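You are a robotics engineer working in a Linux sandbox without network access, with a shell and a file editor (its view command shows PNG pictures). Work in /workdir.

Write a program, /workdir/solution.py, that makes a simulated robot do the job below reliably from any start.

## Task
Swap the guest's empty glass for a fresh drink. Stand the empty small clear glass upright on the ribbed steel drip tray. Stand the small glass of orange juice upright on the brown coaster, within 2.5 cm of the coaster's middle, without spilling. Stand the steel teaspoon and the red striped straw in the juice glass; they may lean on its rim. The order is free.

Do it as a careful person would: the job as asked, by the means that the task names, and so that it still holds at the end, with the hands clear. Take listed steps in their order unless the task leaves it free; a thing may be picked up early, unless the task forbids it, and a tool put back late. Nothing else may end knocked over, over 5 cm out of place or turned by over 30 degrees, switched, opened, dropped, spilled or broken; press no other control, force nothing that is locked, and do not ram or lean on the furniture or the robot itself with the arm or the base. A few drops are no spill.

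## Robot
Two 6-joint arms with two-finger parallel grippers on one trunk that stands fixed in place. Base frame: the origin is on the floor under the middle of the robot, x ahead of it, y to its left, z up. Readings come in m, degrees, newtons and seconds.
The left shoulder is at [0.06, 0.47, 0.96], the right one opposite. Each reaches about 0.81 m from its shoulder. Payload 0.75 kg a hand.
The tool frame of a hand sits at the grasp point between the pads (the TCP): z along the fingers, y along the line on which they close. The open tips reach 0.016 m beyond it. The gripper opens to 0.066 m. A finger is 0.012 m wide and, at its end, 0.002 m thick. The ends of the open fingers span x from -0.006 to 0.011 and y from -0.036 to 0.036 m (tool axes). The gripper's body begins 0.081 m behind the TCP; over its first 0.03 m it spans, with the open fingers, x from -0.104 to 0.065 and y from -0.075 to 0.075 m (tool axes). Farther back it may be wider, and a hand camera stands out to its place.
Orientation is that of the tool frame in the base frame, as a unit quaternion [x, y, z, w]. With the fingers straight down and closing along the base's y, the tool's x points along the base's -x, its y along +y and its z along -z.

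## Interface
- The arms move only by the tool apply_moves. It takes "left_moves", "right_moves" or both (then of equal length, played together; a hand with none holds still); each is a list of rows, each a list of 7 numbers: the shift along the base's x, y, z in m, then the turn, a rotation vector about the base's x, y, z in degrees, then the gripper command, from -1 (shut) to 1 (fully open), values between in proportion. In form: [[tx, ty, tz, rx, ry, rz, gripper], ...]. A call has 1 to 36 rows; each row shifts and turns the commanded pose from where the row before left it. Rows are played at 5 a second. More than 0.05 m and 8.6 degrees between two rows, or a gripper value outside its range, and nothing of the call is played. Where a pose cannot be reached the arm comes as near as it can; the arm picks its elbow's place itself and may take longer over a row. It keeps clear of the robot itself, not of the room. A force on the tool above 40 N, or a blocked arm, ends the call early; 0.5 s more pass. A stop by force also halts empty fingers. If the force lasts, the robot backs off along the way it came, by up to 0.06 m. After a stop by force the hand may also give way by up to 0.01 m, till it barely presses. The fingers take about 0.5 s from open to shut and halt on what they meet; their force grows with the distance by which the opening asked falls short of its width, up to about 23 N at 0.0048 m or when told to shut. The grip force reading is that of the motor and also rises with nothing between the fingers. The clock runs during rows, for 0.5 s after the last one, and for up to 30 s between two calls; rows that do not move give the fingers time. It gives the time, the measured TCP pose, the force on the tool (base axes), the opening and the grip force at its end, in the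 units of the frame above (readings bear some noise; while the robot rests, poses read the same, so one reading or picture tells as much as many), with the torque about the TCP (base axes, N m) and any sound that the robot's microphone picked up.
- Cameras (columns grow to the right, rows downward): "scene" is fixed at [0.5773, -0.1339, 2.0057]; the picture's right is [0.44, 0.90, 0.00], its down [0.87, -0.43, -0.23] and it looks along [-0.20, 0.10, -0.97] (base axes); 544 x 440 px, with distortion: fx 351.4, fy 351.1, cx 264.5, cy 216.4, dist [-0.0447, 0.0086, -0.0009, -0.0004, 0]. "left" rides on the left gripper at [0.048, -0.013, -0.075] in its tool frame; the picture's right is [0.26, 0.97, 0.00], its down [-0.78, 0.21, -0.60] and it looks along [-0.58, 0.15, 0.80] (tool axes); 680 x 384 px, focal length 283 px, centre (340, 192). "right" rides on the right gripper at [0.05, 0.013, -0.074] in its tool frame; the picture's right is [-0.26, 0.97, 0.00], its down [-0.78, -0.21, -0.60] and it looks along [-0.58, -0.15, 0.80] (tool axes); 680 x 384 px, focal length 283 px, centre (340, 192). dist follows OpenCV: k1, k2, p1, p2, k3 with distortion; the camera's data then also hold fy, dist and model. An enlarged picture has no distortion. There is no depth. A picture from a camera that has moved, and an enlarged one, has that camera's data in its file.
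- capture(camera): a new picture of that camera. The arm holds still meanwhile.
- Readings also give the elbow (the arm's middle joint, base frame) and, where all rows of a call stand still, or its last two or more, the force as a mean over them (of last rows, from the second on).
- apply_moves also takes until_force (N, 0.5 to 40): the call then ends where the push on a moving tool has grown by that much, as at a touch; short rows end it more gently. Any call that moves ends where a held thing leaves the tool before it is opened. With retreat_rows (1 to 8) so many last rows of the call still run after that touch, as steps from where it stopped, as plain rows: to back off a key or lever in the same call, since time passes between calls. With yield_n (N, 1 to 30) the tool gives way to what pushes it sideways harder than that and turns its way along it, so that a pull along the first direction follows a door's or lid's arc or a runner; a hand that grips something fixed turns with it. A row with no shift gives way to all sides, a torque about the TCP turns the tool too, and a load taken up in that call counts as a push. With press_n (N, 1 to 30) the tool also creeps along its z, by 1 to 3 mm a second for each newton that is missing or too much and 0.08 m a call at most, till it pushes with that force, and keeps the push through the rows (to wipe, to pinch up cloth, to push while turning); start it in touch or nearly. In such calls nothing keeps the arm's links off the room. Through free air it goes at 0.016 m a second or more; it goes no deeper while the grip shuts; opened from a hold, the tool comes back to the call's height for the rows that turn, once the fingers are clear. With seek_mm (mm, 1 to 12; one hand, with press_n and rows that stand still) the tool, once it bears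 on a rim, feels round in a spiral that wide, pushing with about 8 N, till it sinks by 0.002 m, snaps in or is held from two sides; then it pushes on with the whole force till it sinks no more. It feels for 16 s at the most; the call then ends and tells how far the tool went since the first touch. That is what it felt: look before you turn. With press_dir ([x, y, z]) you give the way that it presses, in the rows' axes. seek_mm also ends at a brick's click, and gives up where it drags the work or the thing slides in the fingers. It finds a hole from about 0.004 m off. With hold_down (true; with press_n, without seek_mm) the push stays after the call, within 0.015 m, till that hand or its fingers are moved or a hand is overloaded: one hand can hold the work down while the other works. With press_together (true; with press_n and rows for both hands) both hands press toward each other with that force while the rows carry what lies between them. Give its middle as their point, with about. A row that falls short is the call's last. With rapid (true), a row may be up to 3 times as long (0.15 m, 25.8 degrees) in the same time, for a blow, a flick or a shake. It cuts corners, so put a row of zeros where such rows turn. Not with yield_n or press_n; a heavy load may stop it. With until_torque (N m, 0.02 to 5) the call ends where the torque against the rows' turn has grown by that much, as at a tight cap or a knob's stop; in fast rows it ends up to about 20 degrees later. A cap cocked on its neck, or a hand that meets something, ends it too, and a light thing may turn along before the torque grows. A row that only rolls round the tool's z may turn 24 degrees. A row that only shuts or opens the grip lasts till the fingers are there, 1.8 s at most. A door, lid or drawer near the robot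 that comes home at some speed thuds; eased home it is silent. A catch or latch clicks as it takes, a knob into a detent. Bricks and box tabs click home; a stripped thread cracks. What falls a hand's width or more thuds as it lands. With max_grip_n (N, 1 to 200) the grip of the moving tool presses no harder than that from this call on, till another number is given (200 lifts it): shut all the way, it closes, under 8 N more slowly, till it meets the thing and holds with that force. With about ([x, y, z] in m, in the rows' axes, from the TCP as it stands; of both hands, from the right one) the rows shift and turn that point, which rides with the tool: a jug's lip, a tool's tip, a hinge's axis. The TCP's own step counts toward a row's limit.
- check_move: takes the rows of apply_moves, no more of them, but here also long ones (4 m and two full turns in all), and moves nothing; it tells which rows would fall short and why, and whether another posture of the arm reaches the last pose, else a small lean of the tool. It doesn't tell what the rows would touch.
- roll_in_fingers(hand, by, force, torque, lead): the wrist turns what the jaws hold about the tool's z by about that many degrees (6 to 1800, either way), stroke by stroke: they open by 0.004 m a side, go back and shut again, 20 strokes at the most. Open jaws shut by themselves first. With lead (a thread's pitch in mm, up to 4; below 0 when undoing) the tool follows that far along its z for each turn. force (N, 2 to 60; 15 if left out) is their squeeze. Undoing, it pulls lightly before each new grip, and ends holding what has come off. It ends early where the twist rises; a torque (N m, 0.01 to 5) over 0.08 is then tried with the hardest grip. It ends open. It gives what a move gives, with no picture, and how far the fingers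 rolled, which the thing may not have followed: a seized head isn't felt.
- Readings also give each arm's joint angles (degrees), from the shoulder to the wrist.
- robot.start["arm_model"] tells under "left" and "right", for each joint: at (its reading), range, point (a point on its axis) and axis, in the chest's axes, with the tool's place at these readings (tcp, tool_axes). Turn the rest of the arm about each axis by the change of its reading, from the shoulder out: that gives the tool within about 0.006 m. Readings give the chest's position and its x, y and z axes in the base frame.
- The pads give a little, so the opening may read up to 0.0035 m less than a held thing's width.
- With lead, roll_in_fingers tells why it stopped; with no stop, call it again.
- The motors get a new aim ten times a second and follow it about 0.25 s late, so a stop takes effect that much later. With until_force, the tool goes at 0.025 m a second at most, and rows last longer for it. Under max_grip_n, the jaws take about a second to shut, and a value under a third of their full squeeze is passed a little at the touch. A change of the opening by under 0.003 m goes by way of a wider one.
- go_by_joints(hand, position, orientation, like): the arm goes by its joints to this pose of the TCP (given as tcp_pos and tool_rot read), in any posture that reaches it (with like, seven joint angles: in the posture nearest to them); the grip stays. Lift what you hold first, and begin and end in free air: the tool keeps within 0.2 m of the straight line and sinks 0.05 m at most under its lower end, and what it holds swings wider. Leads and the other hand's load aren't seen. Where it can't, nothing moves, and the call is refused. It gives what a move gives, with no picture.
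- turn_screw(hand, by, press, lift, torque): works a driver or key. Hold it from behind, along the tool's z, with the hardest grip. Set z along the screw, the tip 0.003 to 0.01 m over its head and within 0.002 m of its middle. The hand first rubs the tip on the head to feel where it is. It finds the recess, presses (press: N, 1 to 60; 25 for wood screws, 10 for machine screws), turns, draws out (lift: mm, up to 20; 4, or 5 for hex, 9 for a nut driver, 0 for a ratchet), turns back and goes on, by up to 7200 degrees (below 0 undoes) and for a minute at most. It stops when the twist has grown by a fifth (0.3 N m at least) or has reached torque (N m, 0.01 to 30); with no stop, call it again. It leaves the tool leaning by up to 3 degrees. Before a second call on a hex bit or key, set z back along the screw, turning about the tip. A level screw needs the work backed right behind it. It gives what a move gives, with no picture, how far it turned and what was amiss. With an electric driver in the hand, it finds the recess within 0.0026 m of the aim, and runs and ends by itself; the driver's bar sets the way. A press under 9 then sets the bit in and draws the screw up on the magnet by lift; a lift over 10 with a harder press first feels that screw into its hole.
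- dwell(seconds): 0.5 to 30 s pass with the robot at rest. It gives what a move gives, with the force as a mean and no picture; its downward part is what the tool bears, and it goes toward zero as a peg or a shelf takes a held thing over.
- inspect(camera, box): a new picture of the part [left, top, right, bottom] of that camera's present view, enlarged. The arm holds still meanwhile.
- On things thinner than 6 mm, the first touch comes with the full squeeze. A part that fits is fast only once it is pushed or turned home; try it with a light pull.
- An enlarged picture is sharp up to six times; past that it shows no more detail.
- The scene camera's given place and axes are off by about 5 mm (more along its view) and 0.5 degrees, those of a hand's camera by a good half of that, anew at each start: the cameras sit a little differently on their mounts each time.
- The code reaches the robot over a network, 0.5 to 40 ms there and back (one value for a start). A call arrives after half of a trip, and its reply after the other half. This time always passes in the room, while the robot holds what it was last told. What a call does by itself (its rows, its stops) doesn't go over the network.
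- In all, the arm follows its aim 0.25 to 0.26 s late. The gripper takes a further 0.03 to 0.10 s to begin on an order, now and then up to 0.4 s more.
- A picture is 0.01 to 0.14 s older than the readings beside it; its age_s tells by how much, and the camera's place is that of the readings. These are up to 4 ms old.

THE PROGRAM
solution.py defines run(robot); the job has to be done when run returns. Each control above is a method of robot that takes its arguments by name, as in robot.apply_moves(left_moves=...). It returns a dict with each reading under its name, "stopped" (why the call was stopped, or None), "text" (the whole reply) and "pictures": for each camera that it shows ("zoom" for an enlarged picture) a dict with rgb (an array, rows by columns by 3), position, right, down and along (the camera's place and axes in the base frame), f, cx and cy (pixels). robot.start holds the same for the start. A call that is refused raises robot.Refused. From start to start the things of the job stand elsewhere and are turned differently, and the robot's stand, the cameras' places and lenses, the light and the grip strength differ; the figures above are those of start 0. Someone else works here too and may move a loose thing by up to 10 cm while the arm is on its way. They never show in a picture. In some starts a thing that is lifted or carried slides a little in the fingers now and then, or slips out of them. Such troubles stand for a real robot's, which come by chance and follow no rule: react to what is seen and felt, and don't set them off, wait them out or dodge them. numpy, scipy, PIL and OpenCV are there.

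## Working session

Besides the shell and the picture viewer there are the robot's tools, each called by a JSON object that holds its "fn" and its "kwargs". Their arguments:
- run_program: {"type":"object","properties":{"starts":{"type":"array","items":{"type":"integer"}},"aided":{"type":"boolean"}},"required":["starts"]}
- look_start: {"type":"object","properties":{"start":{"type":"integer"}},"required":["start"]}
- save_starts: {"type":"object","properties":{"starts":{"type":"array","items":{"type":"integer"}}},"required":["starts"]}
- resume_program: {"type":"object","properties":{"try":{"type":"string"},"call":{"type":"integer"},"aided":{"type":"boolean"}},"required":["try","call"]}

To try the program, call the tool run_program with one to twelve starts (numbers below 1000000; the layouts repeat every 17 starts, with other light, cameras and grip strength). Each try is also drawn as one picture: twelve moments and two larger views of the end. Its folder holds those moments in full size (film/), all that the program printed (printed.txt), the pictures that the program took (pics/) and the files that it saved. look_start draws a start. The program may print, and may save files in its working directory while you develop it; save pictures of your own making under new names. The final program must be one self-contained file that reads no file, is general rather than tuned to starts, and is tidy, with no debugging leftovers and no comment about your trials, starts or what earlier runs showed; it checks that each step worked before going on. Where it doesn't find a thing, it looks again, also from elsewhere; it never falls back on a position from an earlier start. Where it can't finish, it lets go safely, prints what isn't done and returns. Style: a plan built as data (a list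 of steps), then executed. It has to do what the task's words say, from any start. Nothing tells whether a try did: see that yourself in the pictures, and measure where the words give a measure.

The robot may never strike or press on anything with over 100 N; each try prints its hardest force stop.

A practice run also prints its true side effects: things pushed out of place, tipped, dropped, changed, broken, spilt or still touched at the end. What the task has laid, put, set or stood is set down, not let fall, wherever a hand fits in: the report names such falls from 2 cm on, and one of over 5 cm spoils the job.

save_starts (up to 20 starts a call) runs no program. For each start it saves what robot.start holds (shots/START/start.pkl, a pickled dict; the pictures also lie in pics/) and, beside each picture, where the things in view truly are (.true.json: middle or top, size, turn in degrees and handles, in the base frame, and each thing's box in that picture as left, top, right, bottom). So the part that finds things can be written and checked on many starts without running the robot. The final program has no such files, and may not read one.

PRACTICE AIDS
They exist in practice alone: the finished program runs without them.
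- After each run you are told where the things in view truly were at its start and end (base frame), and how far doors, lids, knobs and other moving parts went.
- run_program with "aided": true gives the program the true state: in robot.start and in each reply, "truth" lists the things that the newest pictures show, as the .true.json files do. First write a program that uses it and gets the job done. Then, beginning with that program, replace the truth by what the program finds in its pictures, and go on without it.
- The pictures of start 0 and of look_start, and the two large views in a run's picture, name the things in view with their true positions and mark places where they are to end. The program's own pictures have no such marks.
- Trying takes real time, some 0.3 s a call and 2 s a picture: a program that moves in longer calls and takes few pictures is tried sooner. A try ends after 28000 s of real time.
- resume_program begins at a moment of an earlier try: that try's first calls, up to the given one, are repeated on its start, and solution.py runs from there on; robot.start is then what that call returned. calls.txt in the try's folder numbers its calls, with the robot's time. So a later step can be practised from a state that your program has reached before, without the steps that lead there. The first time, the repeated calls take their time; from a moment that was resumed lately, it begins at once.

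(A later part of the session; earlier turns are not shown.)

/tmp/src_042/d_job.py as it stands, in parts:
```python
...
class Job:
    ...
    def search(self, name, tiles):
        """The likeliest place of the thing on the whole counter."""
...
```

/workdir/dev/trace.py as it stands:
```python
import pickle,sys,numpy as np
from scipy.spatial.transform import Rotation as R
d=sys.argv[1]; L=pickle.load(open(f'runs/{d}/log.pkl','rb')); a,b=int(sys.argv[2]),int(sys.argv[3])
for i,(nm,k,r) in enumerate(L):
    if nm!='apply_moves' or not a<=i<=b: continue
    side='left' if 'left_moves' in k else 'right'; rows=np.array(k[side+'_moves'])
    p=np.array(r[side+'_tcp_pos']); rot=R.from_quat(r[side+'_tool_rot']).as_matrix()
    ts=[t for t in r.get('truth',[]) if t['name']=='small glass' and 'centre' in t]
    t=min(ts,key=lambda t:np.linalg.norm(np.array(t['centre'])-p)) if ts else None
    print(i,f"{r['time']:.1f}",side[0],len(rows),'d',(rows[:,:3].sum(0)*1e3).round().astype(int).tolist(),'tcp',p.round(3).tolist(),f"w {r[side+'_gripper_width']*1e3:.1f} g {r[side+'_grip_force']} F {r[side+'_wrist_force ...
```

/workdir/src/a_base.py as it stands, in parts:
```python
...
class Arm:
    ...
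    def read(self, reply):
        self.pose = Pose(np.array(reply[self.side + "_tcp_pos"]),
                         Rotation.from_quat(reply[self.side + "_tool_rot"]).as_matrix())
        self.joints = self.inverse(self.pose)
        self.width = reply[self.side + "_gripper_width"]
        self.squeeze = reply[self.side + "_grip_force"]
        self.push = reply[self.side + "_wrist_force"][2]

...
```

```bash
cd /workdir; cat dev/harness.py; cat dev/slide.py; cat src/c_plan.py; ./build.sh dev/log.py
```

```text
import pickle as _pickle
_NM={'steel drip tray':'tray','coaster':'coaster','teaspoon':'spoon','paper straw':'straw'}
class _Rec:
    def __init__(s,robot): s.r=robot; s.start=robot.start; s.log=[('start',{},robot.start)]; s.Refused=robot.Refused; s.last=robot.start
    def __getattr__(s,n):
        def f(**k):
            r=getattr(s.r,n)(**k); s.log.append((n,k,r)); s.last=r
            if 'time' in r: s.t=r['time']; s.reading=r
            return r
        return f
    t=0; reading=None
_REC=[None]
def _truth(r,prev={}):
    o={}; gl=[]
    for t in r.get('truth',[]):
        if 'centre' in t:
            if t['name']=='small glass': gl.append(t)
            elif t['name'] in _NM: o[_NM[t['name']]]=t
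    if len(gl)==2: o['empty'],o['juice']=gl
    return o
def note(text,arm=None,name=None,held=None):
    R=_REC[0]; import re; text=re.sub(r'np.float64|array|name=|standing=False, |, tilt=0.0','',re.sub(r'(\.\d{3})\d+',r'\1',text)); import time; s=f'[{len(R.log)-1} {R.t:.0f}s c{time.process_time():.0f}] {text}'
    if arm is not None:
        s+=f' tcp {arm.pose.pos.round(3).tolist()} miss {((arm.pose.pos-arm.forward(arm.aim).pos)*1e3).round().astype(int).tolist()} w {arm.width*1e3:.1f}'
    t=_truth(R.last).get(name)
    if t:
        s+=f' | true {t["centre"]} yaw {t["yaw"]} tilt {t["tilt"]} z {t["foot_top_z"]}'
    if held is not None:
        e=arm.pose.to_base(held); d=e[0]-e[1]
        s+=f' | mine {e.mean(0).round(3).tolist()} yaw {np.degrees(angle_of(d)):.0f} el {np.degrees(np.arcsin(-d[2]/np.linalg.norm(d))):.0f} footz {e[0][2]:.3f}'
    open('notes.txt','a').write(s+'\n')
def tag(**k): _REC[0].log[-1][1]['_tag']=k
_run=run
def run(robot):
    _REC[0]=_Rec(robot)
    try: _run(_REC[0])
    finally:
        for n,k,r in _REC[0].log:
            for p in r.get('pictures',{}).values():
                p['png']=cv2.imencode('.png',p['rgb'])[1]; p['rgb']=None
        _pickle.dump(_REC[0].log,open('log.pkl','wb'))
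import pickle,sys,glob,numpy as np
from scipy.spatial.transform import Rotation as R
n=0;tot=0
for run in sys.argv[1:]:
  for d in sorted(glob.glob(f'runs/{run}_start*')):
    try: L=pickle.load(open(d+'/log.pkl','rb'))
    except: continue
    prev={}
    for i,(nm,k,r) in enumerate(L):
        if nm!='apply_moves': continue
        side='left' if 'left_moves' in k else 'right'
        rows=k[side+'_moves']
        if rows[-1][6]>-0.99: prev.pop(side,None); continue
        p=np.array(r[side+'_tcp_pos']); rot=R.from_quat(r[side+'_tool_rot']).as_matrix(); w=r[side+'_gripper_width']
        ts=[t for t in r.get('truth',[]) if t['name']=='small glass' and 'centre' in t]
        ts=[t for t in ts if np.linalg.norm(np.array(t['centre'])-p)<.075 and p[2]<1.04 and p[2]>.96]
        if not ts or w<.001: prev.pop(side,None); continue
        t=ts[0]; loc=(np.array(t['centre'])-p)@rot
        if side in prev:
            q,w0,t0,tm=prev[side]; dz=(rot@(loc-q))[2]
            if t['foot_top_z'][0]>.913: tot+=r['time']-tm
            if (dz<-.0025 or abs(w-w0)>.00025) and t['foot_top_z'][0]>.912: print(d[5:],i,f'dz {dz*1e3:.0f} shift {np.linalg.norm(loc-q)*1e3:.0f} w {w0*1e3:.1f}->{w*1e3:.1f} tilt {t0}->{t["tilt"]} foot {t["foot_top_z"][0]:.3f} grip {r[side+"_grip_force"]}')
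        else: n+=1
        prev[side]=(loc,w,t['tilt'],r['time'])
print(n,'holds',tot,'s aloft')


# ---------------------------------------------------------------- planning

BITE = 0.018
GLASS_OPENING, ROD_OPENING = 0.046, 0.030
CARRY_HEIGHT = 0.028
GRIP_FROM_FOOT = {"spoon": 0.096, "straw": 0.160}
LEAN = {"spoon": rad(20), "straw": rad(27)}


def rim_pose(foot, facing, side, tilt):
    """The pinch on a glass's rim, to the left (side 1) or right (-1) of the way the hand faces.

    Tilted fingers are drawn back, so that they still bear on the glass where it is widest.
    """
    rot = about_z(facing) @ turn([-side * WALL_SLOPE, 0, 0]) @ about_y(np.pi - tilt)
    rim = foot + GLASS_HEIGHT * UP + side * (RIM_RADIUS - 0.001) * heading(facing + np.pi / 2)
    return Pose(rim - 0.4 * (BITE + FINGERTIP) * np.tan(tilt) * heading(facing), rot).backed(-BITE)


def over_glass(grasp):
    return grasp.backed(BITE + FINGERTIP - 0.028 / grasp.rot[2, 2])


def lookout(arm, foot, facing, tilt, obstacles):
    """A pose over the glass from which the hand camera sees its whole rim."""
    pose = Pose(foot + GLASS_HEIGHT * UP, about_z(facing) @ about_y(np.pi - min(tilt, rad(20)))).backed(0.035)
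    poses = [arm.raised(pose, rise) for rise in np.arange(0.012, 0.14, 0.015)]
    return next((pose for pose in poses if clearance(pose, hand_boxes(FULL_OPENING), obstacles) > 0.02), poses[-1])


def crowding(poses, boxes, points, least=0.008, ample=0.035):
    """A cost for coming near the points; infinite where the hand would not pass."""
    room = min(clearance(pose, boxes, points) for pose in poses)
    return np.inf if room < least else 3 * max(0.0, 1 - room / ample) ** 2


@dataclass
class GlassMove:
    cost: float
    arm: Arm
    side: int
    tilt: float
    facing_from: float
    facing_to: float
    goal: np.ndarray


def pinches(arms, foot, obstacles):
    """For each arm, side and tilt: the cost of pinching a glass that stands there, and the way to face it."""
    boxes, found = hand_boxes(GLASS_OPENING), {}
    for arm, side, tilt in product(arms, (1, -1), rad([10, 20, 28, 36, 44])):
        best = np.inf, 0.0
        for swivel in rad([0, 20, -20, 45, -45, 70, -70]):
            facing = arm.bearing(foot) + swivel
            grasp = rim_pose(foot, facing, side, tilt)
            poses = grasp, grasp.shifted(CARRY_HEIGHT * UP), over_glass(grasp)
            cost = arm.strain(*poses) + 0.5 * abs(swivel) + 1.5 * tilt ** 2 + 0.5 * arm.failed_grips[side, tilt]
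            if cost < best[0]:
                best = min(best, (cost + crowding(poses, boxes, obstacles), facing))
        found[arm, side, tilt] = best
    return found


def plan_glass_move(arms, start, goal, obstacles, spots):
    """The easiest move that takes a glass to the goal, or to a spot from which another move does."""
    def move(first, second, end):
        options = [GlassMove(first[way][0] + second[way][0], *way, first[way][1], second[way][1], end) for way in first]
        return min(options, key=lambda option: option.cost)

    at_start, at_goal = pinches(arms, start, obstacles), pinches(arms, goal, obstacles)
    best = move(at_start, at_goal, goal)
    if best.cost > 3:
        for spot in sorted(spots, key=lambda spot: abs(spot.pos[1]) + spot.pos[0])[:12]:
            at_spot = pinches(arms, spot.pos, obstacles)
            first = move(at_start, at_spot, spot.pos)
            first.cost += move(at_spot, at_goal, goal).cost + 1
            best = min(best, first, key=lambda option: option.cost)
    return best


def carry_poses(grasp, final, held_foot, obstacles):
    """Poses that take a held glass low over the counter, round what stands in its way."""
    start, goal = grasp.to_base(held_foot), final.to_base(held_foot)
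    swivel = turn_vector(final.rot @ grasp.rot.T)[2]
    tall = obstacles[obstacles[:, 2] > COUNTER + 0.02]
    sideways = heading(angle_of(goal - start) + np.pi / 2)
    boxes, routes = hand_boxes(0.0), []
    for bulge, hop in [(b, 0) for b in (0, 0.03, -0.03, 0.06, -0.06, 0.1, -0.1, 0.14, -0.14)] + [(0, 0.09)]:
        if bulge * sideways[0] < -0.035:
            continue
        poses, room = [], 0.1
        for t in eased(int((apart(start, goal) + abs(bulge) + 2 * hop + 0.1 * abs(swivel)) / 0.016) + 2):
            foot = at_height(start + t * (goal - start), goal[2] + CARRY_HEIGHT)
            foot += np.sin(np.pi * t) * bulge * sideways + min(1, 3 * np.sin(np.pi * t)) * hop * UP
            poses.append(grasp.turned(about_z(t * swivel), start).shifted(foot - start))
            room = min(room, clearance(poses[-1], boxes, tall), gap(Thing("glass", foot).points(), tall))
        routes.append((30 * max(0, 0.03 - room) + abs(bulge) + 5 * hop, poses))
    return min(routes, key=lambda route: route[0])[1]


@dataclass(frozen=True)
class RodGrip:
    """How a lying rod is taken: the fingers point towards its foot by pitch, and lean sideways by roll."""
    arm: Arm
    name: str
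    reverse: bool
    flip: bool
    pitch: float
    roll: float
    from_foot: float

    def ends(self, rod):
        """The rod's foot and top."""
        half = heading(rod.yaw + np.pi * self.reverse) * LENGTH[self.name] / 2
        middle = rod.pos + AXIS_HEIGHT[self.name] * UP
        return np.array([middle + half, middle - half])

    def pose(self, rod):
        """The hand with its fingertips on the counter, either side of the rod."""
        foot, top = self.ends(rod)
        rot = (about_z(angle_of(foot - top)) @ turn([self.roll, 0, 0])
               @ about_y(np.pi - self.pitch) @ about_z(np.pi * self.flip))
        pose = Pose(foot + (top - foot) * self.from_foot / LENGTH[self.name], rot).backed(FINGERTIP - 0.003)
        tip = FINGERTIP * rot[2, 2] - 0.006 * abs(rot[2, 0]) - 0.004 * abs(rot[2, 1])
        return Pose(at_height(pose.pos, rod.pos[2] - tip), rot)

    def held(self, rod):
        """The rod's foot and top in the tool frame."""
        return self.pose(rod).to_tool(self.ends(rod))

    def hover(self, rod):
        """The hand over the rod, far enough along it for the hand camera to see both its ends."""
        pose = self.pose(rod).backed(0.035).shifted(0.008 * UP)
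        eye, sight = pose.to_base(HAND_CAMERA), pose.rot @ about_y(rad(-11)) @ UP
        way = heading(angle_of(pose.rot[:, 0]))
        seen_from = eye + sight * (rod.pos[2] - eye[2]) / sight[2]
        return pose.shifted(max(0.0, ((self.ends(rod) - seen_from) @ way).max()) * way)

    def cost(self, rod, obstacles):
        poses = self.pose(rod), self.hover(rod)
        cost = self.arm.strain(*poses) + 50 * self.roll ** 2 + 1.5 * self.pitch ** 2 + 0.5 * self.flip
        if lowest(poses[0], hand_boxes(0.0)[:, :4]) < rod.pos[2] + 0.012:
            return np.inf
        if np.isfinite(cost):
            cost += 2 * (abs(self.pitch) > rad(40)) + 0.3 * self.arm.failed_grips[self]
            cost += crowding(poses, hand_boxes(ROD_OPENING), obstacles, least=0.002, ample=0.015)
            cost += crowding(poses[1:], hand_boxes(FULL_OPENING), obstacles)
        return cost


def rod_grips(arms, rod, obstacles, places, most_roll=21):
    """For each way in which the rod can lie in a hand, the cheapest grip and its cost."""
    found = []
    for arm, reverse, flip, pitch, from_foot in product(
            arms, (False, True) if rod.name == "straw" else (False,), (False, True),
            rad([-45, -35, -25, -15, 0, 10, 20, 30, 45]), places):
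        grips = [RodGrip(arm, rod.name, reverse, flip, pitch, roll, from_foot) for roll in rad(span(most_roll, 7))]
        cost, grip = min(((grip.cost(rod, obstacles), grip) for grip in grips), key=lambda pair: pair[0])
        if np.isfinite(cost):
            found.append((cost, grip))
    return sorted(found, key=lambda pair: pair[0])


def leaning_turn(name, held, towards, spin):
    """The hand's orientation at which the held rod leans in that direction, spun so far about itself."""
    down = -np.cos(LEAN[name]) * UP - np.sin(LEAN[name]) * heading(towards)
    own = (held[0] - held[1]) / np.linalg.norm(held[0] - held[1])
    axis = np.cross(own, down)
    return turn(spin * down) @ turn(axis / np.linalg.norm(axis) * np.arccos(np.clip(own @ down, -1, 1)))


def insertion_poses(rot, held, glass):
    """The hand, turned so, with the held rod's foot over the glass, and with it on the glass's floor."""
    foot, top = held @ rot.T @ turn(glass.tilt)
    aside = at_height(foot - top, 0.0) / (top - foot)[2] * (GLASS_HEIGHT - GLASS_FLOOR) / 3
    return [Pose(glass.pos + place - foot, rot)
            for place in ((GLASS_HEIGHT + 0.022) * UP, (GLASS_FLOOR + 0.008) * UP + aside)]


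def plan_insertion(arm, name, held, glass, obstacles, neighbour):
    """The cost of the best way to set the held rod into the glass, and the hand's orientation in it.

    neighbour is the direction in which another rod leans there already, or None.
    """
    if apart(arm.shoulder, glass.pos) > WRIST_REACH + HAND:
        return np.inf, None
    options = []
    for towards, spin in product(rad(np.arange(0, 360, 20)), rad(np.arange(0, 360, 15))):
        poses = insertion_poses(leaning_turn(name, held, towards, spin), held, glass)
        cost = arm.strain(*poses) + 1.5 * (1 + poses[0].rot[2, 2]) ** 2
        if neighbour is not None:
            cost += 1.5 * (abs(wrap(towards - neighbour)) - rad(70)) ** 2
        if np.isfinite(cost):
            options.append((cost, poses))
    boxes, best = hand_boxes(0.024), (np.inf, None)
    for cost, poses in sorted(options, key=lambda option: option[0]):
        if cost >= best[0]:
            break
        if lowest(poses[1], boxes) > COUNTER + 0.025:
            cost += crowding(poses + [poses[1].backed(0.03)], boxes, obstacles, least=0.004, ample=0.018)
            if cost < best[0]:
                best = cost, poses[0].rot
    return best


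def plan_rod(arms, rod, glass, obstacles, neighbour):
    """The cost, the grip and the hand's last orientation with which the rod goes into the glass most easily."""
    best = np.inf, None, None
    for cost, grip in rod_grips(arms, rod, obstacles, [GRIP_FROM_FOOT[rod.name]]):
        if cost < best[0] and grip.pitch >= 0 and not grip.flip:
            later, rot = plan_insertion(grip.arm, rod.name, grip.held(rod), glass, obstacles, neighbour)
            if cost + later < best[0]:
                best = cost + later, grip, rot
    return best


def plan_relay(arms, rod, glass, obstacles, neighbour, spots):
    """A grip, and a place to lay the rod from where it is easily taken to the glass."""
    along = LENGTH[rod.name] * np.array([0.55, 0.68, 0.42, 0.85])
    firsts = rod_grips(arms, rod, obstacles, along[:2]) or rod_grips(arms, rod, obstacles, along, most_roll=35)
    seconds = []
    for arm, pitch in product(arms, rad([10, 20, 30])):
        grip = RodGrip(arm, rod.name, False, False, pitch, 0.0, GRIP_FROM_FOOT[rod.name])
        seconds.append((min(plan_insertion(arm, rod.name, grip.held(rod), glass, obstacles, neighbour)[0], 8.0), grip))
    places = []
    for spot in spots:
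        cost = min(later + grip.cost(spot, obstacles) for later, grip in seconds)
        if np.isfinite(cost):
            cost += 3 * max(0.0, 1 - gap(spot.points(), obstacles) / 0.06) + 2 * apart(spot.pos, rod.pos)
            places.append((cost, spot))
    best = np.inf, None, None
    for cost, spot in sorted(places, key=lambda pair: pair[0]):
        for first, grip in firsts[:16]:
            if cost + first < best[0]:
                laid = replace(spot, yaw=spot.yaw + np.pi * grip.reverse)
                total = cost + first + 0.5 * grip.cost(laid, obstacles)
                if total < best[0]:
                    best = total, grip, laid
    return best
```

{"fn": "run_program", "kwargs": {"starts": [2017], "aided": true}}

```text
start 2017: the program ran to its end; ended at 452 s after 345 calls; force stops 0; side effects: none; picture: runs/043_start2017/film.png
truly, at the start (base frame, m): small glass middle [0.46, 0.249, 0.949], turned -90.0 degrees; steel drip tray middle [0.607, 0.442, 0.905], turned -154.0 degrees; small glass middle [0.588, 0.089, 0.943], turned -5.0 degrees; coaster middle [0.46, 0.249, 0.903], turned -90.0 degrees; teaspoon middle [0.539, -0.075, 0.907], turned -105.0 degrees; small glass top [0.588, 0.089, 0.908], turned -5.0 degrees; paper straw middle [0.534, -0.227, 0.903], turned 5.0 degrees
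truly, at the end (base frame, m): small glass middle [0.603, 0.44, 0.954], turned -38.0 degrees; steel drip tray middle [0.607, 0.442, 0.905], turned -154.0 degrees; small glass middle [0.458, 0.24, 0.949], turned 17.0 degrees; coaster middle [0.461, 0.249, 0.903], turned -90.0 degrees; teaspoon middle [0.471, 0.226, 0.972], turned 109.0 degrees; small glass top [0.458, 0.24, 0.914], turned 17.0 degrees; paper straw middle [0.486, 0.261, 0.995], turned 29.0 degrees
stand the juice on the coaster: the left arm stopped: stopped in row 3 (left hand): the held thing left the tool; the commanded pose is now the measured one
stand the teaspoon in the juice: the left arm stopped: stopped in row 7 (left hand): the held thing left the tool; the commanded pose is now the measured one
all done
```

```bash
cd /workdir; cat runs/043_start2017/notes.txt | cut -c1-260 | sed -n 1,70p; echo; cat runs/042_start2017/printed.txt; cat runs/042_start2017/calls.txt | sed -n 1,140p | cut -c1-120
```

```text
[15 9s c7] look Thing('tray', pos=([0.599, 0.441, 0.9  ]), yaw=(0.453), score=1.357, tilt=(0.0, 0.0, 0.0)) | true [0.607, 0.442, 0.905] yaw -154.0 tilt 0 z [0.9, 0.911]
[16 9s c8] look Thing('coaster', pos=([0.46, 0.25, 0.9 ]), yaw=(0.0), score=2.084, tilt=(0.0, 0.0, 0.0)) | true [0.46, 0.249, 0.903] yaw -90.0 tilt 0 z [0.9, 0.906]
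[17 9s c9] look Thing('juice', pos=([0.587, 0.087, 0.9  ]), yaw=(0.0), score=2.114, tilt=(0.0, 0.0, 0.0)) | true [0.588, 0.089, 0.943] yaw -5.0 tilt 0 z [0.9, 0.985]
[20 9s c10] look Thing('empty', pos=([0.458, 0.25 , 0.906]), yaw=(0.0), score=2.243, tilt=(0.0, 0.0, 0.0)) | true [0.46, 0.249, 0.949] yaw -90.0 tilt 0 z [0.906, 0.991]
[21 9s c15] look Thing('straw', pos=([ 0.53 , -0.229,  0.9  ]), yaw=(0.069), score=1.406, tilt=(0.0, 0.0, 0.0)) | true [0.534, -0.227, 0.903] yaw 5.0 tilt 0 z [0.9, 0.906]
[22 9s c23] look Thing('spoon', pos=([ 0.536, -0.078,  0.9  ]), yaw=(-1.832), score=1.721, tilt=(0.0, 0.0, 0.0)) | true [0.539, -0.075, 0.907] yaw -105.0 tilt 0 z [0.9, 0.914]
[22 9s c24] glass empty left side 1 tilt 10 cost 0.3
[24 35s c26] hand Thing('empty', pos=([0.461 , 0.249 , 0.907]), yaw=(-2.591e-05), score=0.653, tilt=((0.046), (-0.015), 0.0)) tcp [0.452, 0.254, 1.031] miss [-1, 1, -7] w 66.0 | true [0.46, 0.249, 0.949] yaw -90.0 tilt 0 z [0.906, 0.991]
[27 41s c26] before shut tcp [0.479, 0.279, 0.975] miss [0, 0, 0] w 45.9 | true [0.46, 0.249, 0.949] yaw -90.0 tilt 0 z [0.906, 0.991]
[35 50s c26] shut tcp [0.48, 0.278, 0.975] miss [1, -1, 0] w 3.4 | true [0.462, 0.245, 0.951] yaw -84.0 tilt 5 z [0.904, 0.998]
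[36 51s c26] lifted tcp [0.483, 0.284, 1.004] miss [1, -1, -4] w 3.4 | true [0.466, 0.251, 0.98] yaw -83.0 tilt 5 z [0.933, 1.027]
[37 53s c26] under way tcp [0.494, 0.308, 1.009] miss [-1, 0, 1] w 3.4 | true [0.48, 0.273, 0.985] yaw -78.0 tilt 5 z [0.938, 1.033]
[38 54s c26] under way tcp [0.52, 0.35, 1.008] miss [1, 0, 0] w 2.8 | true [0.514, 0.312, 0.984] yaw -64.0 tilt 6 z [0.936, 1.032]
[39 55s c26] under way tcp [0.546, 0.397, 1.008] miss [0, 0, 0] w 2.8 | true [0.547, 0.36, 0.984] yaw -53.0 tilt 6 z [0.937, 1.032]
[40 57s c26] under way tcp [0.572, 0.439, 1.007] miss [0, 0, -1] w 2.8 | true [0.579, 0.403, 0.983] yaw -43.0 tilt 6 z [0.935, 1.031]
[41 58s c26] under way tcp [0.59, 0.469, 1.006] miss [0, 0, -2] w 2.8 | true [0.602, 0.434, 0.982] yaw -36.0 tilt 6 z [0.934, 1.03]
[42 59s c26] under way tcp [0.594, 0.473, 1.008] miss [1, 0, 0] w 2.8 | true [0.606, 0.439, 0.984] yaw -34.0 tilt 6 z [0.936, 1.031]
[42 59s c26] carried tcp [0.594, 0.473, 1.008] miss [1, 0, 0] w 2.8 | true [0.606, 0.439, 0.984] yaw -34.0 tilt 6 z [0.936, 1.031]
[60 74s c26] open tcp [0.593, 0.474, 0.981] miss [0, 0, 1] w 39.7 | true [0.603, 0.44, 0.954] yaw -38.0 tilt 0 z [0.911, 0.996]
[63 79s c26] look Thing('tray', pos=([0.6  , 0.441, 0.9  ]), yaw=(0.453), score=1.275, tilt=(0.0, 0.0, 0.0)) | true [0.607, 0.442, 0.905] yaw -154.0 tilt 0 z [0.9, 0.911]
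[64 79s c26] look Thing('coaster', pos=([0.459, 0.25 , 0.9  ]), yaw=(0.0), score=2.130, tilt=(0.0, 0.0, 0.0)) | true [0.46, 0.249, 0.903] yaw -90.0 tilt 0 z [0.9, 0.906]
[65 79s c26] look Thing('juice', pos=([0.588, 0.088, 0.9  ]), yaw=(0.0), score=2.126, tilt=(0.0, 0.0, 0.0)) | true [0.588, 0.089, 0.943] yaw -5.0 tilt 0 z [0.9, 0.985]
[66 79s c27] look Thing('empty', pos=([0.605, 0.439, 0.911]), yaw=(0.0), score=2.509, tilt=(0.0, 0.0, 0.0)) | true [0.603, 0.44, 0.954] yaw -38.0 tilt 0 z [0.911, 0.996]
[67 79s c27] look Thing('straw', pos=([ 0.528, -0.231,  0.9  ]), yaw=(0.069), score=1.418, tilt=(0.0, 0.0, 0.0)) | true [0.534, -0.227, 0.903] yaw 5.0 tilt 0 z [0.9, 0.906]
[68 79s c27] look Thing('spoon', pos=([ 0.536, -0.078,  0.9  ]), yaw=(-1.832), score=1.717, tilt=(0.0, 0.0, 0.0)) | true [0.539, -0.075, 0.907] yaw -105.0 tilt 0 z [0.9, 0.914]
[68 79s c28] glass juice left side 1 tilt 36 cost 1.8
[70 86s c30] hand Thing('juice', pos=([0.592, 0.086, 0.901]), yaw=(1.172e-05), score=0.646, tilt=((0.051), (0.031), 0.0)) tcp [0.53, 0.131, 1.022] miss [1, -1, -8] w 65.6 | true [0.588, 0.089, 0.943] yaw -5.0 tilt 0 z [0.9, 0.985]
[73 93s c30] before shut tcp [0.603, 0.12, 0.972] miss [0, 0, 0] w 45.8 | true [0.588, 0.089, 0.943] yaw -5.0 tilt 0 z [0.9, 0.985]
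[81 102s c30] shut tcp [0.604, 0.121, 0.972] miss [1, 1, 0] w 7.6 | true [0.591, 0.093, 0.944] yaw -5.0 tilt 2 z [0.899, 0.988]
[82 104s c30] lifted tcp [0.6, 0.125, 0.992] miss [1, -1, -13] w 7.0 | true [0.585, 0.097, 0.965] yaw -4.0 tilt 3 z [0.92, 1.011]
[83 106s c30] under way tcp [0.579, 0.153, 1.006] miss [0, 1, 1] w 2.8 | true [0.573, 0.117, 0.957] yaw 10.0 tilt 3 z [0.911, 1.003]
[84 107s c30] under way tcp [0.543, 0.199, 1.015] miss [1, -1, 10] w 0.1 | true [0.552, 0.173, 0.943] yaw 11.0 tilt 0 z [0.9, 0.986]
[85 108s c30] TROUBLE the left arm stopped: stopped in row 3 (left hand): the held thing left the tool; the commanded pose is now the measured one | true [0.552, 0.173, 0.943] yaw 11.0 tilt 0 z [0.9, 0.985]
[88 113s c31] look Thing('tray', pos=([0.599, 0.441, 0.9  ]), yaw=(0.453), score=1.272, tilt=(0.0, 0.0, 0.0)) | true [0.607, 0.442, 0.905] yaw -154.0 tilt 0 z [0.9, 0.911]
[89 113s c31] look Thing('coaster', pos=([0.46, 0.25, 0.9 ]), yaw=(0.0), score=2.123, tilt=(0.0, 0.0, 0.0)) | true [0.46, 0.249, 0.903] yaw -90.0 tilt 0 z [0.9, 0.906]
[103 113s c32] look Thing('juice', pos=([0.551, 0.172, 0.9  ]), yaw=(0.0), score=2.408, tilt=(0.0, 0.0, 0.0)) | true [0.552, 0.173, 0.943] yaw 11.0 tilt 0 z [0.9, 0.985]
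[104 113s c32] look Thing('empty', pos=([0.605, 0.44 , 0.911]), yaw=(0.0), score=2.503, tilt=(0.0, 0.0, 0.0)) | true [0.603, 0.44, 0.954] yaw -38.0 tilt 0 z [0.911, 0.996]
[105 113s c32] look Thing('straw', pos=([ 0.531, -0.231,  0.9  ]), yaw=(0.069), score=1.408, tilt=(0.0, 0.0, 0.0)) | true [0.534, -0.227, 0.903] yaw 5.0 tilt 0 z [0.9, 0.906]
[106 113s c33] look Thing('spoon', pos=([ 0.536, -0.078,  0.9  ]), yaw=(-1.832), score=1.717, tilt=(0.0, 0.0, 0.0)) | true [0.539, -0.075, 0.907] yaw -105.0 tilt 0 z [0.9, 0.914]
[106 113s c33] glass juice left side 1 tilt 20 cost 0.5
[108 121s c35] hand Thing('juice', pos=([0.552, 0.170, 0.902]), yaw=(0.000), score=0.653, tilt=((0.097), (0.001), 0.0)) tcp [0.546, 0.174, 1.022] miss [1, -2, -8] w 66.0 | true [0.552, 0.173, 0.943] yaw 11.0 tilt 0 z [0.9, 0.985]
[111 128s c35] before shut tcp [0.571, 0.2, 0.97] miss [-1, 0, -1] w 46.0 | true [0.552, 0.173, 0.943] yaw 11.0 tilt 0 z [0.9, 0.985]
[121 142s c35] shut tcp [0.571, 0.199, 0.968] miss [0, -1, -3] w 3.4 | true [0.553, 0.167, 0.946] yaw 18.0 tilt 8 z [0.896, 0.997]
[122 144s c36] lifted tcp [0.566, 0.204, 0.995] miss [1, -1, -10] w 3.4 | true [0.547, 0.173, 0.973] yaw 18.0 tilt 9 z [0.923, 1.024]
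[123 146s c36] under way tcp [0.533, 0.233, 1.007] miss [1, -1, 2] w 3.4 | true [0.515, 0.2, 0.986] yaw 19.0 tilt 9 z [0.935, 1.036]
[124 147s c36] under way tcp [0.486, 0.274, 1.01] miss [0, 1, 5] w 3.4 | true [0.469, 0.24, 0.988] yaw 21.0 tilt 9 z [0.937, 1.038]
[125 148s c36] under way tcp [0.479, 0.28, 1.006] miss [0, 1, 2] w 3.4 | true [0.463, 0.245, 0.984] yaw 21.0 tilt 9 z [0.934, 1.035]
[125 148s c36] carried tcp [0.479, 0.28, 1.006] miss [0, 1, 2] w 3.4 | true [0.463, 0.245, 0.984] yaw 21.0 tilt 9 z [0.934, 1.035]
[144 164s c36] open tcp [0.477, 0.276, 0.975] miss [-1, -1, 1] w 40.3 | true [0.458, 0.24, 0.949] yaw 17.0 tilt 0 z [0.906, 0.991]
[147 170s c36] look Thing('tray', pos=([0.6  , 0.441, 0.9  ]), yaw=(0.453), score=1.270, tilt=(0.0, 0.0, 0.0)) | true [0.607, 0.442, 0.905] yaw -154.0 tilt 0 z [0.9, 0.911]
[148 170s c36] look Thing('coaster', pos=([0.46, 0.25, 0.9 ]), yaw=(0.0), score=1.722, tilt=(0.0, 0.0, 0.0)) | true [0.461, 0.249, 0.903] yaw -90.0 tilt 0 z [0.9, 0.906]
[149 170s c36] look Thing('juice', pos=([0.457, 0.241, 0.906]), yaw=(0.0), score=2.377, tilt=(0.0, 0.0, 0.0)) | true [0.458, 0.24, 0.949] yaw 17.0 tilt 0 z [0.906, 0.991]
[150 170s c36] look Thing('empty', pos=([0.604, 0.441, 0.911]), yaw=(0.0), score=2.457, tilt=(0.0, 0.0, 0.0)) | true [0.603, 0.44, 0.954] yaw -38.0 tilt 0 z [0.911, 0.996]
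[151 170s c37] look Thing('straw', pos=([ 0.53 , -0.229,  0.9  ]), yaw=(0.069), score=1.432, tilt=(0.0, 0.0, 0.0)) | true [0.534, -0.227, 0.903] yaw 5.0 tilt 0 z [0.9, 0.906]
[152 170s c37] look Thing('spoon', pos=([ 0.536, -0.078,  0.9  ]), yaw=(-1.832), score=1.712, tilt=(0.0, 0.0, 0.0)) | true [0.539, -0.075, 0.907] yaw -105.0 tilt 0 z [0.9, 0.914]
[152 170s c41] direct inf relayed 1.9 Thing('spoon', pos=([ 0.445, -0.035,  0.9  ]), yaw=(-1.570), score=0.0, tilt=(0.0, 0.0, 0.0))
[152 170s c41] rod spoon right flip False pitch -35 roll 0 from 0.095
[154 181s c44] hand Thing('spoon', pos=([ 0.544, -0.077,  0.906]), yaw=(-1.887), score=0.763, tilt=((0.006), (0.014), 0.0)) tcp [0.536, -0.072, 0.941] miss [-2, -2, -13] w 66.0 | true [0.539, -0.075, 0.907] yaw -105.0 tilt 0 z [0.9, 0.914]
[156 185s c46] hand Thing('spoon', pos=([ 0.544, -0.075,  0.910]), yaw=(-1.881), score=0.779, tilt=((0.011), (0.026), 0.0)) tcp [0.548, -0.07, 0.961] miss [1, 0, 1] w 66.0 | true [0.539, -0.075, 0.907] yaw -105.0 tilt 0 z [0.9, 0.914]
[165 194s c46] touched nominal z 0.916 tcp [0.55, -0.059, 0.924] miss [0, 0, 0] w 29.9 | true [0.539, -0.075, 0.907] yaw -105.0 tilt 0 z [0.9, 0.914]
[166 194s c49] near Thing('spoon', pos=([ 0.544, -0.080,  0.907]), yaw=(-1.890), score=0.696, tilt=((0.072), (0.035), 0.0)) off [ 0.000 -0.004 -0.000] tcp [0.55, -0.059, 0.924] miss [0, 0, 0] w 29.9 | true [0.539, -0.075, 0.907] yaw -105.0 tilt 0 z [0.9, 0.914
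[167 198s c49] shut tcp [0.55, -0.058, 0.923] miss [0, 1, -1] w 6.7 | true [0.54, -0.075, 0.907] yaw -104.0 tilt 6 z [0.899, 0.916]
[168 199s c49] lifted tcp [0.551, -0.056, 0.949] miss [1, 3, 2] w 6.7 | true [0.543, -0.073, 0.932] yaw -104.0 tilt 6 z [0.924, 0.941] | mine [0.545, -0.077, 0.937] yaw -107 el 3 footz 0.933
[179 210s c49] laid tcp [0.458, -0.017, 0.925] miss [3, -1, 1] w 29.4 | true [0.451, -0.035, 0.907] yaw -86.0 tilt 5 z [0.899, 0.915]
[182 217s c49] look Thing('tray', pos=([0.599, 0.441, 0.9  ]), yaw=(0.453), score=1.271, tilt=(0.0, 0.0, 0.0)) | true [0.607, 0.442, 0.905] yaw -154.0 tilt 0 z [0.9, 0.911]
[183 217s c49] look Thing('coaster', pos=([0.46, 0.25, 0.9 ]), yaw=(0.0), score=1.725, tilt=(0.0, 0.0, 0.0)) | true [0.461, 0.249, 0.903] yaw -90.0 tilt 0 z [0.9, 0.906]
[184 217s c49] look Thing('juice', pos=([0.457, 0.24 , 0.906]), yaw=(0.0), score=2.346, tilt=(0.0, 0.0, 0.0)) | true [0.458, 0.24, 0.949] yaw 17.0 tilt 0 z [0.906, 0.991]
[185 217s c49] look Thing('empty', pos=([0.605, 0.439, 0.911]), yaw=(0.0), score=2.442, tilt=(0.0, 0.0, 0.0)) | true [0.603, 0.44, 0.954] yaw -38.0 tilt 0 z [0.911, 0.996]
[186 217s c49] look Thing('straw', pos=([ 0.528, -0.231,  0.9  ]), yaw=(0.069), score=1.417, tilt=(0.0, 0.0, 0.0)) | true [0.534, -0.227, 0.903] yaw 5.0 tilt 0 z [0.9, 0.906]
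[187 217s c50] look Thing('spoon', pos=([ 0.449, -0.037,  0.9  ]), yaw=(-1.518), score=1.709, tilt=(0.0, 0.0, 0.0)) | true [0.451, -0.035, 0.907] yaw -86.0 tilt 5 z [0.899, 0.915]

stand the teaspoon in the juice: the right arm stopped: stopped in row 11 (right hand): the held thing left the tool; the commanded pose is now the measured one
all done
1 3.6 s apply_moves
2 8.9 s apply_moves
3 8.9 s inspect
4 9.0 s inspect
5 9.0 s inspect
6 9.0 s inspect
7 9.1 s inspect
8 9.1 s inspect
9 9.1 s inspect
10 9.1 s inspect
11 9.1 s inspect
12 9.2 s inspect
13 9.2 s inspect
14 9.2 s inspect
15 16.8 s inspect
16 18.3 s inspect
17 19.6 s inspect
18 21.3 s inspect
19 21.4 s inspect
20 21.6 s inspect
21 26.9 s inspect
22 39.5 s inspect
23 44.2 s apply_moves
24 44.3 s inspect
25 47.7 s apply_moves
26 49.5 s apply_moves
27 50.4 s apply_moves
28 51.3 s apply_moves
29 52.0 s apply_moves
30 53.2 s apply_moves
31 54.5 s apply_moves
32 55.7 s apply_moves
33 56.9 s apply_moves
34 58.1 s apply_moves
35 59.3 s apply_moves
36 61.1 s apply_moves
37 62.4 s apply_moves
38 63.8 s apply_moves
39 65.1 s apply_moves
40 66.4 s apply_moves
41 67.7 s apply_moves
42 68.4 s apply_moves
43 69.4 s apply_moves
44 70.1 s apply_moves
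45 70.8 s apply_moves
46 71.5 s apply_moves
47 72.2 s apply_moves
48 73.0 s apply_moves
49 73.7 s apply_moves
50 74.4 s apply_moves
51 75.1 s apply_moves
52 76.3 s apply_moves
53 77.1 s apply_moves
54 78.3 s apply_moves
55 79.0 s apply_moves
56 80.2 s apply_moves
57 81.5 s apply_moves
58 82.7 s apply_moves
59 83.6 s apply_moves
60 85.3 s apply_moves
61 88.9 s apply_moves
62 88.9 s inspect
63 89.2 s inspect
64 89.3 s inspect
65 89.3 s inspect
66 89.5 s inspect
67 89.7 s inspect
68 95.9 s apply_moves
69 95.9 s inspect
70 100.0 s apply_moves
71 101.8 s apply_moves
72 102.7 s apply_moves
73 103.6 s apply_moves
74 104.8 s apply_moves
75 106.1 s apply_moves
76 106.8 s apply_moves
77 108.0 s apply_moves
78 109.2 s apply_moves
79 110.5 s apply_moves
80 116.2 s apply_moves
81 117.9 s apply_moves
82 119.2 s apply_moves
83 120.8 s apply_moves
84 122.1 s apply_moves
85 123.4 s apply_moves
86 124.2 s apply_moves
87 125.1 s apply_moves
88 125.8 s apply_moves
89 126.5 s apply_moves
90 127.2 s apply_moves
91 128.4 s apply_moves
92 129.7 s apply_moves
93 130.4 s apply_moves
94 131.1 s apply_moves
95 132.3 s apply_moves
96 133.1 s apply_moves
97 133.8 s apply_moves
98 134.9 s apply_moves
99 136.4 s apply_moves
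100 140.2 s apply_moves
101 140.2 s inspect
102 140.5 s inspect
103 140.6 s inspect
104 140.7 s inspect
105 140.8 s inspect
106 141.0 s inspect
107 153.3 s apply_moves
108 153.3 s inspect
109 156.8 s apply_moves
110 157.8 s apply_moves
111 158.7 s apply_moves
112 159.5 s apply_moves
113 160.2 s apply_moves
114 161.0 s apply_moves
115 161.7 s apply_moves
116 162.4 s apply_moves
117 162.4 s inspect
118 166.4 s apply_moves
119 167.5 s apply_moves
120 170.8 s apply_moves
121 171.9 s apply_moves
122 178.1 s apply_moves
123 178.1 s inspect
124 178.4 s inspect
125 178.4 s inspect
126 178.5 s inspect
127 178.7 s inspect
128 178.9 s inspect
129 178.9 s inspect
130 178.9 s inspect
131 178.9 s inspect
132 178.9 s inspect
133 179.0 s inspect
134 179.0 s inspect
135 179.0 s inspect
136 179.0 s inspect
137 179.0 s inspect
138 179.1 s inspect
139 179.1 s inspect
140 190.8 s inspect
```

```bash
cd /workdir; cat dev/carry.py; ls runs | cut -c1-3 | sort | uniq -c | tr '\n' ' '; echo; ls runs/*/log.pkl | cut -c6-8 | sort | uniq -c | tr '\n' ' '; df -h /workdir | tail -1; nproc
```

```text
import re,sys,glob
import numpy as np
rows=[]
for run in sys.argv[1:]:
    for d in sorted(glob.glob(f'runs/{run}_start*')):
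        try: L=open(d+'/notes.txt').read().splitlines()
        except: continue
        cur={}
        for l in L:
            m=re.search(r'\] glass (\w+) (\w+) side (-?\d) tilt (\d+)',l)
            if m: cur={'what':m.groups()}
            m=re.search(r'\] (before shut|shut|lifted|carried|open) tcp \[([^\]]*)\] miss \[([^\]]*)\].*true \[([^\]]*)\].*tilt (\d+) z \[([^,]*),',l)
            if m and 'what' in cur:
                cur[m.group(1)]=(eval(m.group(2)),eval(m.group(3)),int(m.group(5)),float(m.group(6)))
                if m.group(1)=='open' or (m.group(1)=='carried' and False):
                    if 'carried' in cur and 'lifted' in cur:
                        b,li,c,o=cur['before shut'],cur['lifted'],cur['carried'],cur['open']
                        print(d[5:],*cur['what'],f"grip z {b[0][2]:.3f} (foot {b[3]:.3f}) | lifted +{1000*(li[0][2]-b[0][2]):.0f} miss {li[1][2]} foot {1000*(li[3]-.9):.0f} t{li[2]} | carried +{1000*(c[0][2]-b[0][2]):.0f} miss {c[1][2]} foot {1000*(c[3]-.9):.0f} t{c[2]} | ends on {1000*(o[3]-.9):.0f}  reach {b[0][0]:.2f},{b[0][1]:.2f}->{c[0][0]:.2f},{c[0][1]:.2f}")
                    cur={}
      1 002       1 003       3 004       1 005      12 006      12 007       3 008      12 009      12 010       6 011      12 012      12 013      12 014      12 015       8 016      12 017      12 018      12 024      12 025       1 026       1 027       1 028       1 029       6 030      12 031       1 032       1 033       1 034       1 035       1 036       1 037       1 038       1 039       1 040       8 041      12 042       1 043 
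      1 003       3 004       1 005      12 006      12 007       3 008      12 009      12 010       6 011      12 012      12 013      12 014      12 015       8 016      12 017      12 018      12 024       1 026       6 030      12 031       8 041       1 043 /dev/vda        252G   13G   69G  16% /
2
```

```bash
cd /workdir; python3 dev/trace.py 043_start2017 70 90
```

```text
71 90.7 l 9 d [34, 12, 15] tcp [0.565, 0.138, 1.019] w 45.8 g 0.1 F [19.8, -15.3, 3.2] ([0.588, 0.089, 0.943], -5.0, 0, 0.9, [16, -32, 86])  
72 92.4 l 6 d [41, -20, -63] tcp [0.602, 0.121, 0.973] w 45.8 g 0.0 F [-19.2, 12.2, -2.8] ([0.588, 0.089, 0.943], -5.0, 0, 0.9, [23, -31, 25])  
73 93.4 l 2 d [0, 0, -2] tcp [0.603, 0.12, 0.972] w 45.8 g 0.1 F [-20.7, 13.3, -4.3] ([0.588, 0.089, 0.943], -5.0, 0, 0.9, [24, -31, 23])  
74 94.3 l 1 d [0, 0, 0] tcp [0.604, 0.12, 0.972] w 26.9 g 0.1 F [3.6, -3.1, 5.3] ([0.588, 0.089, 0.943], -5.0, 0, 0.9, [25, -30, 23])  
75 95.2 l 1 d [0, 0, 0] tcp [0.604, 0.12, 0.972] w 22.7 g 0.0 F [-4.0, 2.7, 2.0] ([0.588, 0.089, 0.943], -5.0, 0, 0.9, [25, -31, 23])  
76 96.4 l 1 d [0, 0, 0] tcp [0.604, 0.12, 0.972] w 18.7 g 0.2 F [-8.1, 4.9, -0.4] ([0.588, 0.089, 0.943], -5.0, 0, 0.9, [25, -30, 23])  
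77 97.7 l 1 d [0, 0, 0] tcp [0.603, 0.12, 0.972] w 15.7 g 0.4 F [-14.1, 8.8, -1.5] ([0.589, 0.089, 0.943], -4.0, 0, 0.9, [23, -29, 24])  
78 98.9 l 1 d [0, 0, 0] tcp [0.604, 0.12, 0.972] w 11.9 g 0.1 F [5.9, -4.4, 5.3] ([0.59, 0.092, 0.943], -6.0, 0, 0.9, [24, -27, 23])  
79 100.1 l 1 d [0, 0, 0] tcp [0.604, 0.12, 0.972] w 8.7 g 0.2 F [-7.2, 4.2, -0.2] ([0.59, 0.093, 0.943], -5.0, 1, 0.9, [24, -26, 23])  
80 101.2 l 1 d [0, 0, 0] tcp [0.604, 0.121, 0.972] w 7.7 g 24.7 F [-8.2, 6.0, 0.4] ([0.591, 0.093, 0.943], -5.0, 2, 0.899, [23, -27, 23])  
81 102.1 l 2 d [0, 0, 0] tcp [0.604, 0.121, 0.972] w 7.6 g 25.0 F [-5.4, 4.4, -0.4] ([0.591, 0.093, 0.944], -5.0, 2, 0.899, [23, -27, 22])  
82 104.0 l 5 d [-5, 6, 55] tcp [0.6, 0.125, 0.992] w 7.0 g 23.7 F [3.4, -3.5, -9.7] ([0.585, 0.097, 0.965], -4.0, 3, 0.92, [23, -28, 22])  
83 105.9 l 4 d [-22, 27, 3] tcp [0.579, 0.153, 1.006] w 2.8 g 30.5 F [15.4, -10.1, -1.5] ([0.573, 0.117, 0.957], 10.0, 3, 0.911, [27, -29, 46])  
84 107.2 l 4 d [-37, 47, -1] tcp [0.543, 0.199, 1.015] w 0.1 g 24.6 F [15.8, -9.8, 2.6] ([0.552, 0.173, 0.943], 11.0, 0, 0.9, [30, -11, 70])  
85 108.2 l 4 d [-38, 49, -8] tcp [0.533, 0.213, 1.014] w 0.1 g 24.3 F [-13.2, 6.7, -4.2] ([0.552, 0.173, 0.943], 11.0, 0, 0.9, [18, -20, 80]) stopped in row 3 (left hand): the held thing left the tool; the commanded pose is now the measured one 
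86 109.4 l 2 d [0, 0, 0] tcp [0.534, 0.212, 1.014] w 30.2 g 0.1 F [-8.4, 5.7, -2.1] ([0.552, 0.173, 0.943], 11.0, 0, 0.9, [19, -20, 78])  
87 113.3 l 17 d [-270, 429, 107] tcp [0.27, 0.64, 1.123] w 30.2 g 0.1 F [10.6, 7.2, 6.2] ([0.603, 0.44, 0.954], -38.0, 0, 0.911, [-128, -367, 170])  
```

```bash
cd /workdir; cat > dev/tilts.py <<'EOF'
import pickle,sys,glob,re,numpy as np
from scipy.spatial.transform import Rotation as R
rows=[]
for run in sys.argv[1:]:
  for d in sorted(glob.glob(f'runs/{run}_start*')):
    try: L=open(d+'/notes.txt').read().splitlines()
    except: continue
    cur=None
    for l in L+['] glass x y side 1 tilt 0']:
        m=re.search(r'\] glass (\w+) (\w+) side (-?\d) tilt (\d+)',l)
        if m or 'look Thing' in l:
            if cur and len(cur['s'])>1: rows.append(cur)
            cur=dict(d=d[5:],what=m.groups(),s=[],tr='') if m else None
            continue
        if cur is None: continue
        if 'TROUBLE' in l: cur['tr']=l[l.index('TROUBLE')+8:][:90]
        m=re.search(r'\] (shut|lifted|under way|carried) tcp \[([^\]]*)\] miss \[([^\]]*)\] w ([\d.]+).*true \[([^\]]*)\].*tilt (\d+) z \[([^,]*),',l)
        if m: cur['s'].append((m.group(1),eval(m.group(2)),float(m.group(4)),eval(m.group(5)),int(m.group(6)),float(m.group(7))))
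pickle.dump(rows,open('/tmp/tilts.pkl','wb'))
import collections
T=collections.defaultdict(list)
for r in rows:
    s=r['s']; dz=[a[1][2]-a[3][2] for a in s]; drop=(max(dz)-dz[0])*1e3
    T[r['what'][0],int(r['what'][3])].append(drop)
    if drop>5 or 'left the tool' in r['tr']: print(r['d'],*r['what'],f'drop {drop:.0f} w',[a[2] for a in s],'tilt',[a[4] for a in s],r['tr'][-60:])
for k in sorted(T): print(k,len(T[k]),'slid>5mm',sum(x>5 for x in T[k]))
EOF
python3 dev/tilts.py 012 013 014 015 016 017 018 024 026 030 031 041 043
```

```text
012_start62 empty left 1 10 drop 15 w [2.4, 2.4, 2.2] tilt [6, 6, 4] 
012_start66 empty left 1 36 drop 10 w [4.8, 4.7, 3.2] tilt [11, 11, 9] 
012_start68 empty left 1 10 drop 6 w [2.2, 2.2, 2.1] tilt [1, 1, 1] 
012_start78 juice left -1 44 drop 6 w [4.4, 4.4, 4.4] tilt [1, 0, 3] 
012_start78 juice left -1 36 drop 5 w [6.4, 6.3, 6.3] tilt [1, 3, 3] 
013_start76 empty left 1 28 drop 7 w [3.5, 3.5, 3.0] tilt [6, 6, 7] 
013_start78 juice left -1 44 drop 7 w [3.4, 3.6, 3.6] tilt [1, 2, 5] 
013_start78 juice left -1 36 drop 13 w [4.6, 8.7, 3.6] tilt [1, 21, 12] 
013_start79 empty left 1 20 drop 19 w [3.1, 3.1, 3.4] tilt [6, 6, 3] 
013_start79 juice left 1 44 drop 1 w [8.0, 7.9] tilt [5, 4] in row 11 (left hand): the held thing left the tool; the com
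013_start81 empty left 1 44 drop 12 w [5.6, 5.6, 3.8] tilt [1, 1, 5] 
014_start103 juice left 1 44 drop 9 w [6.1, 5.7, 5.7, 5.6, 5.6, 5.6, 5.6, 5.6] tilt [4, 6, 6, 6, 6, 4, 5, 5] 
014_start106 empty left 1 10 drop 6 w [3.4, 3.4, 3.4, 2.6, 2.1, 2.1, 2.1, 2.1] tilt [0, 1, 1, 2, 2, 2, 2, 2] 
014_start96 empty left 1 20 drop 11 w [3.7, 3.2, 3.2, 3.2, 3.2, 3.2, 3.2, 3.2] tilt [6, 5, 5, 5, 5, 5, 5, 5] 
015_start108 juice left 1 36 drop 24 w [4.0, 4.0, 4.0, 4.0, 10.3, 10.3] tilt [5, 5, 5, 5, 28, 28] in row 2 (left hand): the held thing left the tool; the comm
015_start115 juice right -1 28 drop 9 w [4.1, 3.3, 3.3, 3.3, 3.3, 3.3, 3.3] tilt [4, 3, 3, 3, 4, 4, 4] 
017_start127 empty left 1 28 drop 20 w [5.2, 5.2, 3.8, 3.8, 3.8, 3.7, 3.7, 3.7, 3.7, 3.7] tilt [3, 3, 5, 6, 6, 6, 6, 6, 6, 6] 
017_start131 juice left 1 10 drop 14 w [3.5, 9.5, 3.4, 3.4] tilt [1, 15, 3, 3] 
018_start147 juice left -1 36 drop 8 w [6.8, 6.6, 6.4, 6.4, 6.4, 4.4, 4.4, 4.4] tilt [4, 3, 4, 4, 4, 11, 10, 10] 
024_start1037 juice left 1 28 drop 21 w [5.4, 5.3, 4.3, 3.8, 3.8, 3.8] tilt [4, 1, 2, 2, 2, 2] 
024_start1038 juice left 1 44 drop 11 w [7.6, 6.7, 6.7, 6.7, 6.7, 6.7, 6.7, 6.7] tilt [7, 8, 9, 9, 8, 7, 7, 7] 
024_start1053 empty left 1 10 drop 6 w [3.4, 3.4, 3.4, 3.4, 3.9, 3.3, 3.2, 2.9, 2.9, 2.9] tilt [2, 2, 2, 2, 3, 2, 3, 3, 3, 3] 
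024_start1065 juice left -1 36 drop 6 w [7.6, 6.8, 6.8, 6.8, 6.8, 6.8, 6.9, 6.9] tilt [2, 3, 4, 4, 4, 4, 3, 3] 
024_start1093 empty left -1 36 drop 8 w [6.6, 6.7, 6.6, 6.6, 4.3, 4.3, 4.3, 4.3, 4.3, 4.3] tilt [4, 2, 3, 3, 10, 10, 10, 10, 9, 9] 
024_start1097 juice left 1 28 drop 29 w [6.1, 5.7, 5.7, 2.7, 2.7, 2.7, 2.7] tilt [8, 8, 8, 7, 6, 6, 6] 
024_start146 juice left 1 36 drop 26 w [6.2, 6.1, 6.1, 3.0, 3.0, 3.0, 3.0] tilt [4, 5, 5, 3, 3, 3, 3] 
030_start108 empty left -1 10 drop 5 w [4.2, 4.2, 7.4, 3.1, 3.1, 3.1, 3.1, 3.1, 3.1] tilt [1, 1, 7, 3, 3, 3, 2, 2, 2] 
030_start1097 empty left 1 10 drop 11 w [4.2, 4.0, 3.4, 3.0, 3.0, 3.0, 3.0, 3.0, 3.0] tilt [3, 2, 3, 4, 4, 4, 4, 4, 4] 
030_start127 juice right 1 20 drop 22 w [5.0, 9.0, 4.4, 4.4, 4.4, 4.4, 4.4, 4.4] tilt [0, 14, 5, 6, 6, 5, 6, 6] 
031_start1001 empty left -1 36 drop 13 w [6.3, 9.6, 3.8, 3.8, 3.8, 3.8, 3.8] tilt [3, 17, 5, 6, 5, 5, 5] 
031_start1004 juice left 1 36 drop 7 w [7.0, 6.2, 6.2, 6.2, 6.2, 6.2, 6.2] tilt [5, 5, 6, 6, 6, 6, 6] 
041_start1014 juice left -1 36 drop 7 w [7.5, 6.6, 6.5, 6.5, 6.5, 6.5, 6.5, 6.5] tilt [1, 4, 5, 5, 5, 4, 4, 4] 
041_start1015 juice left 1 44 drop 7 w [9.3, 8.1, 8.3, 8.2, 8.2, 8.2, 8.2, 8.2] tilt [1, 3, 3, 3, 2, 2, 2, 2] 
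041_start131 juice left 1 36 drop 6 w [7.6, 7.5, 7.5, 7.5, 5.2, 5.2, 5.2] tilt [2, 2, 2, 2, 9, 9, 9] 
043_start2017 juice left 1 36 drop 44 w [7.6, 7.0, 2.8, 0.1] tilt [2, 3, 3, 0] in row 3 (left hand): the held thing left the tool; the comm
('empty', 10) 52 slid>5mm 6
('empty', 20) 21 slid>5mm 2
('empty', 28) 13 slid>5mm 2
('empty', 36) 24 slid>5mm 3
('empty', 44) 2 slid>5mm 1
('juice', 10) 14 slid>5mm 1
('juice', 20) 19 slid>5mm 1
('juice', 28) 41 slid>5mm 3
('juice', 36) 48 slid>5mm 10
('juice', 44) 16 slid>5mm 5
```

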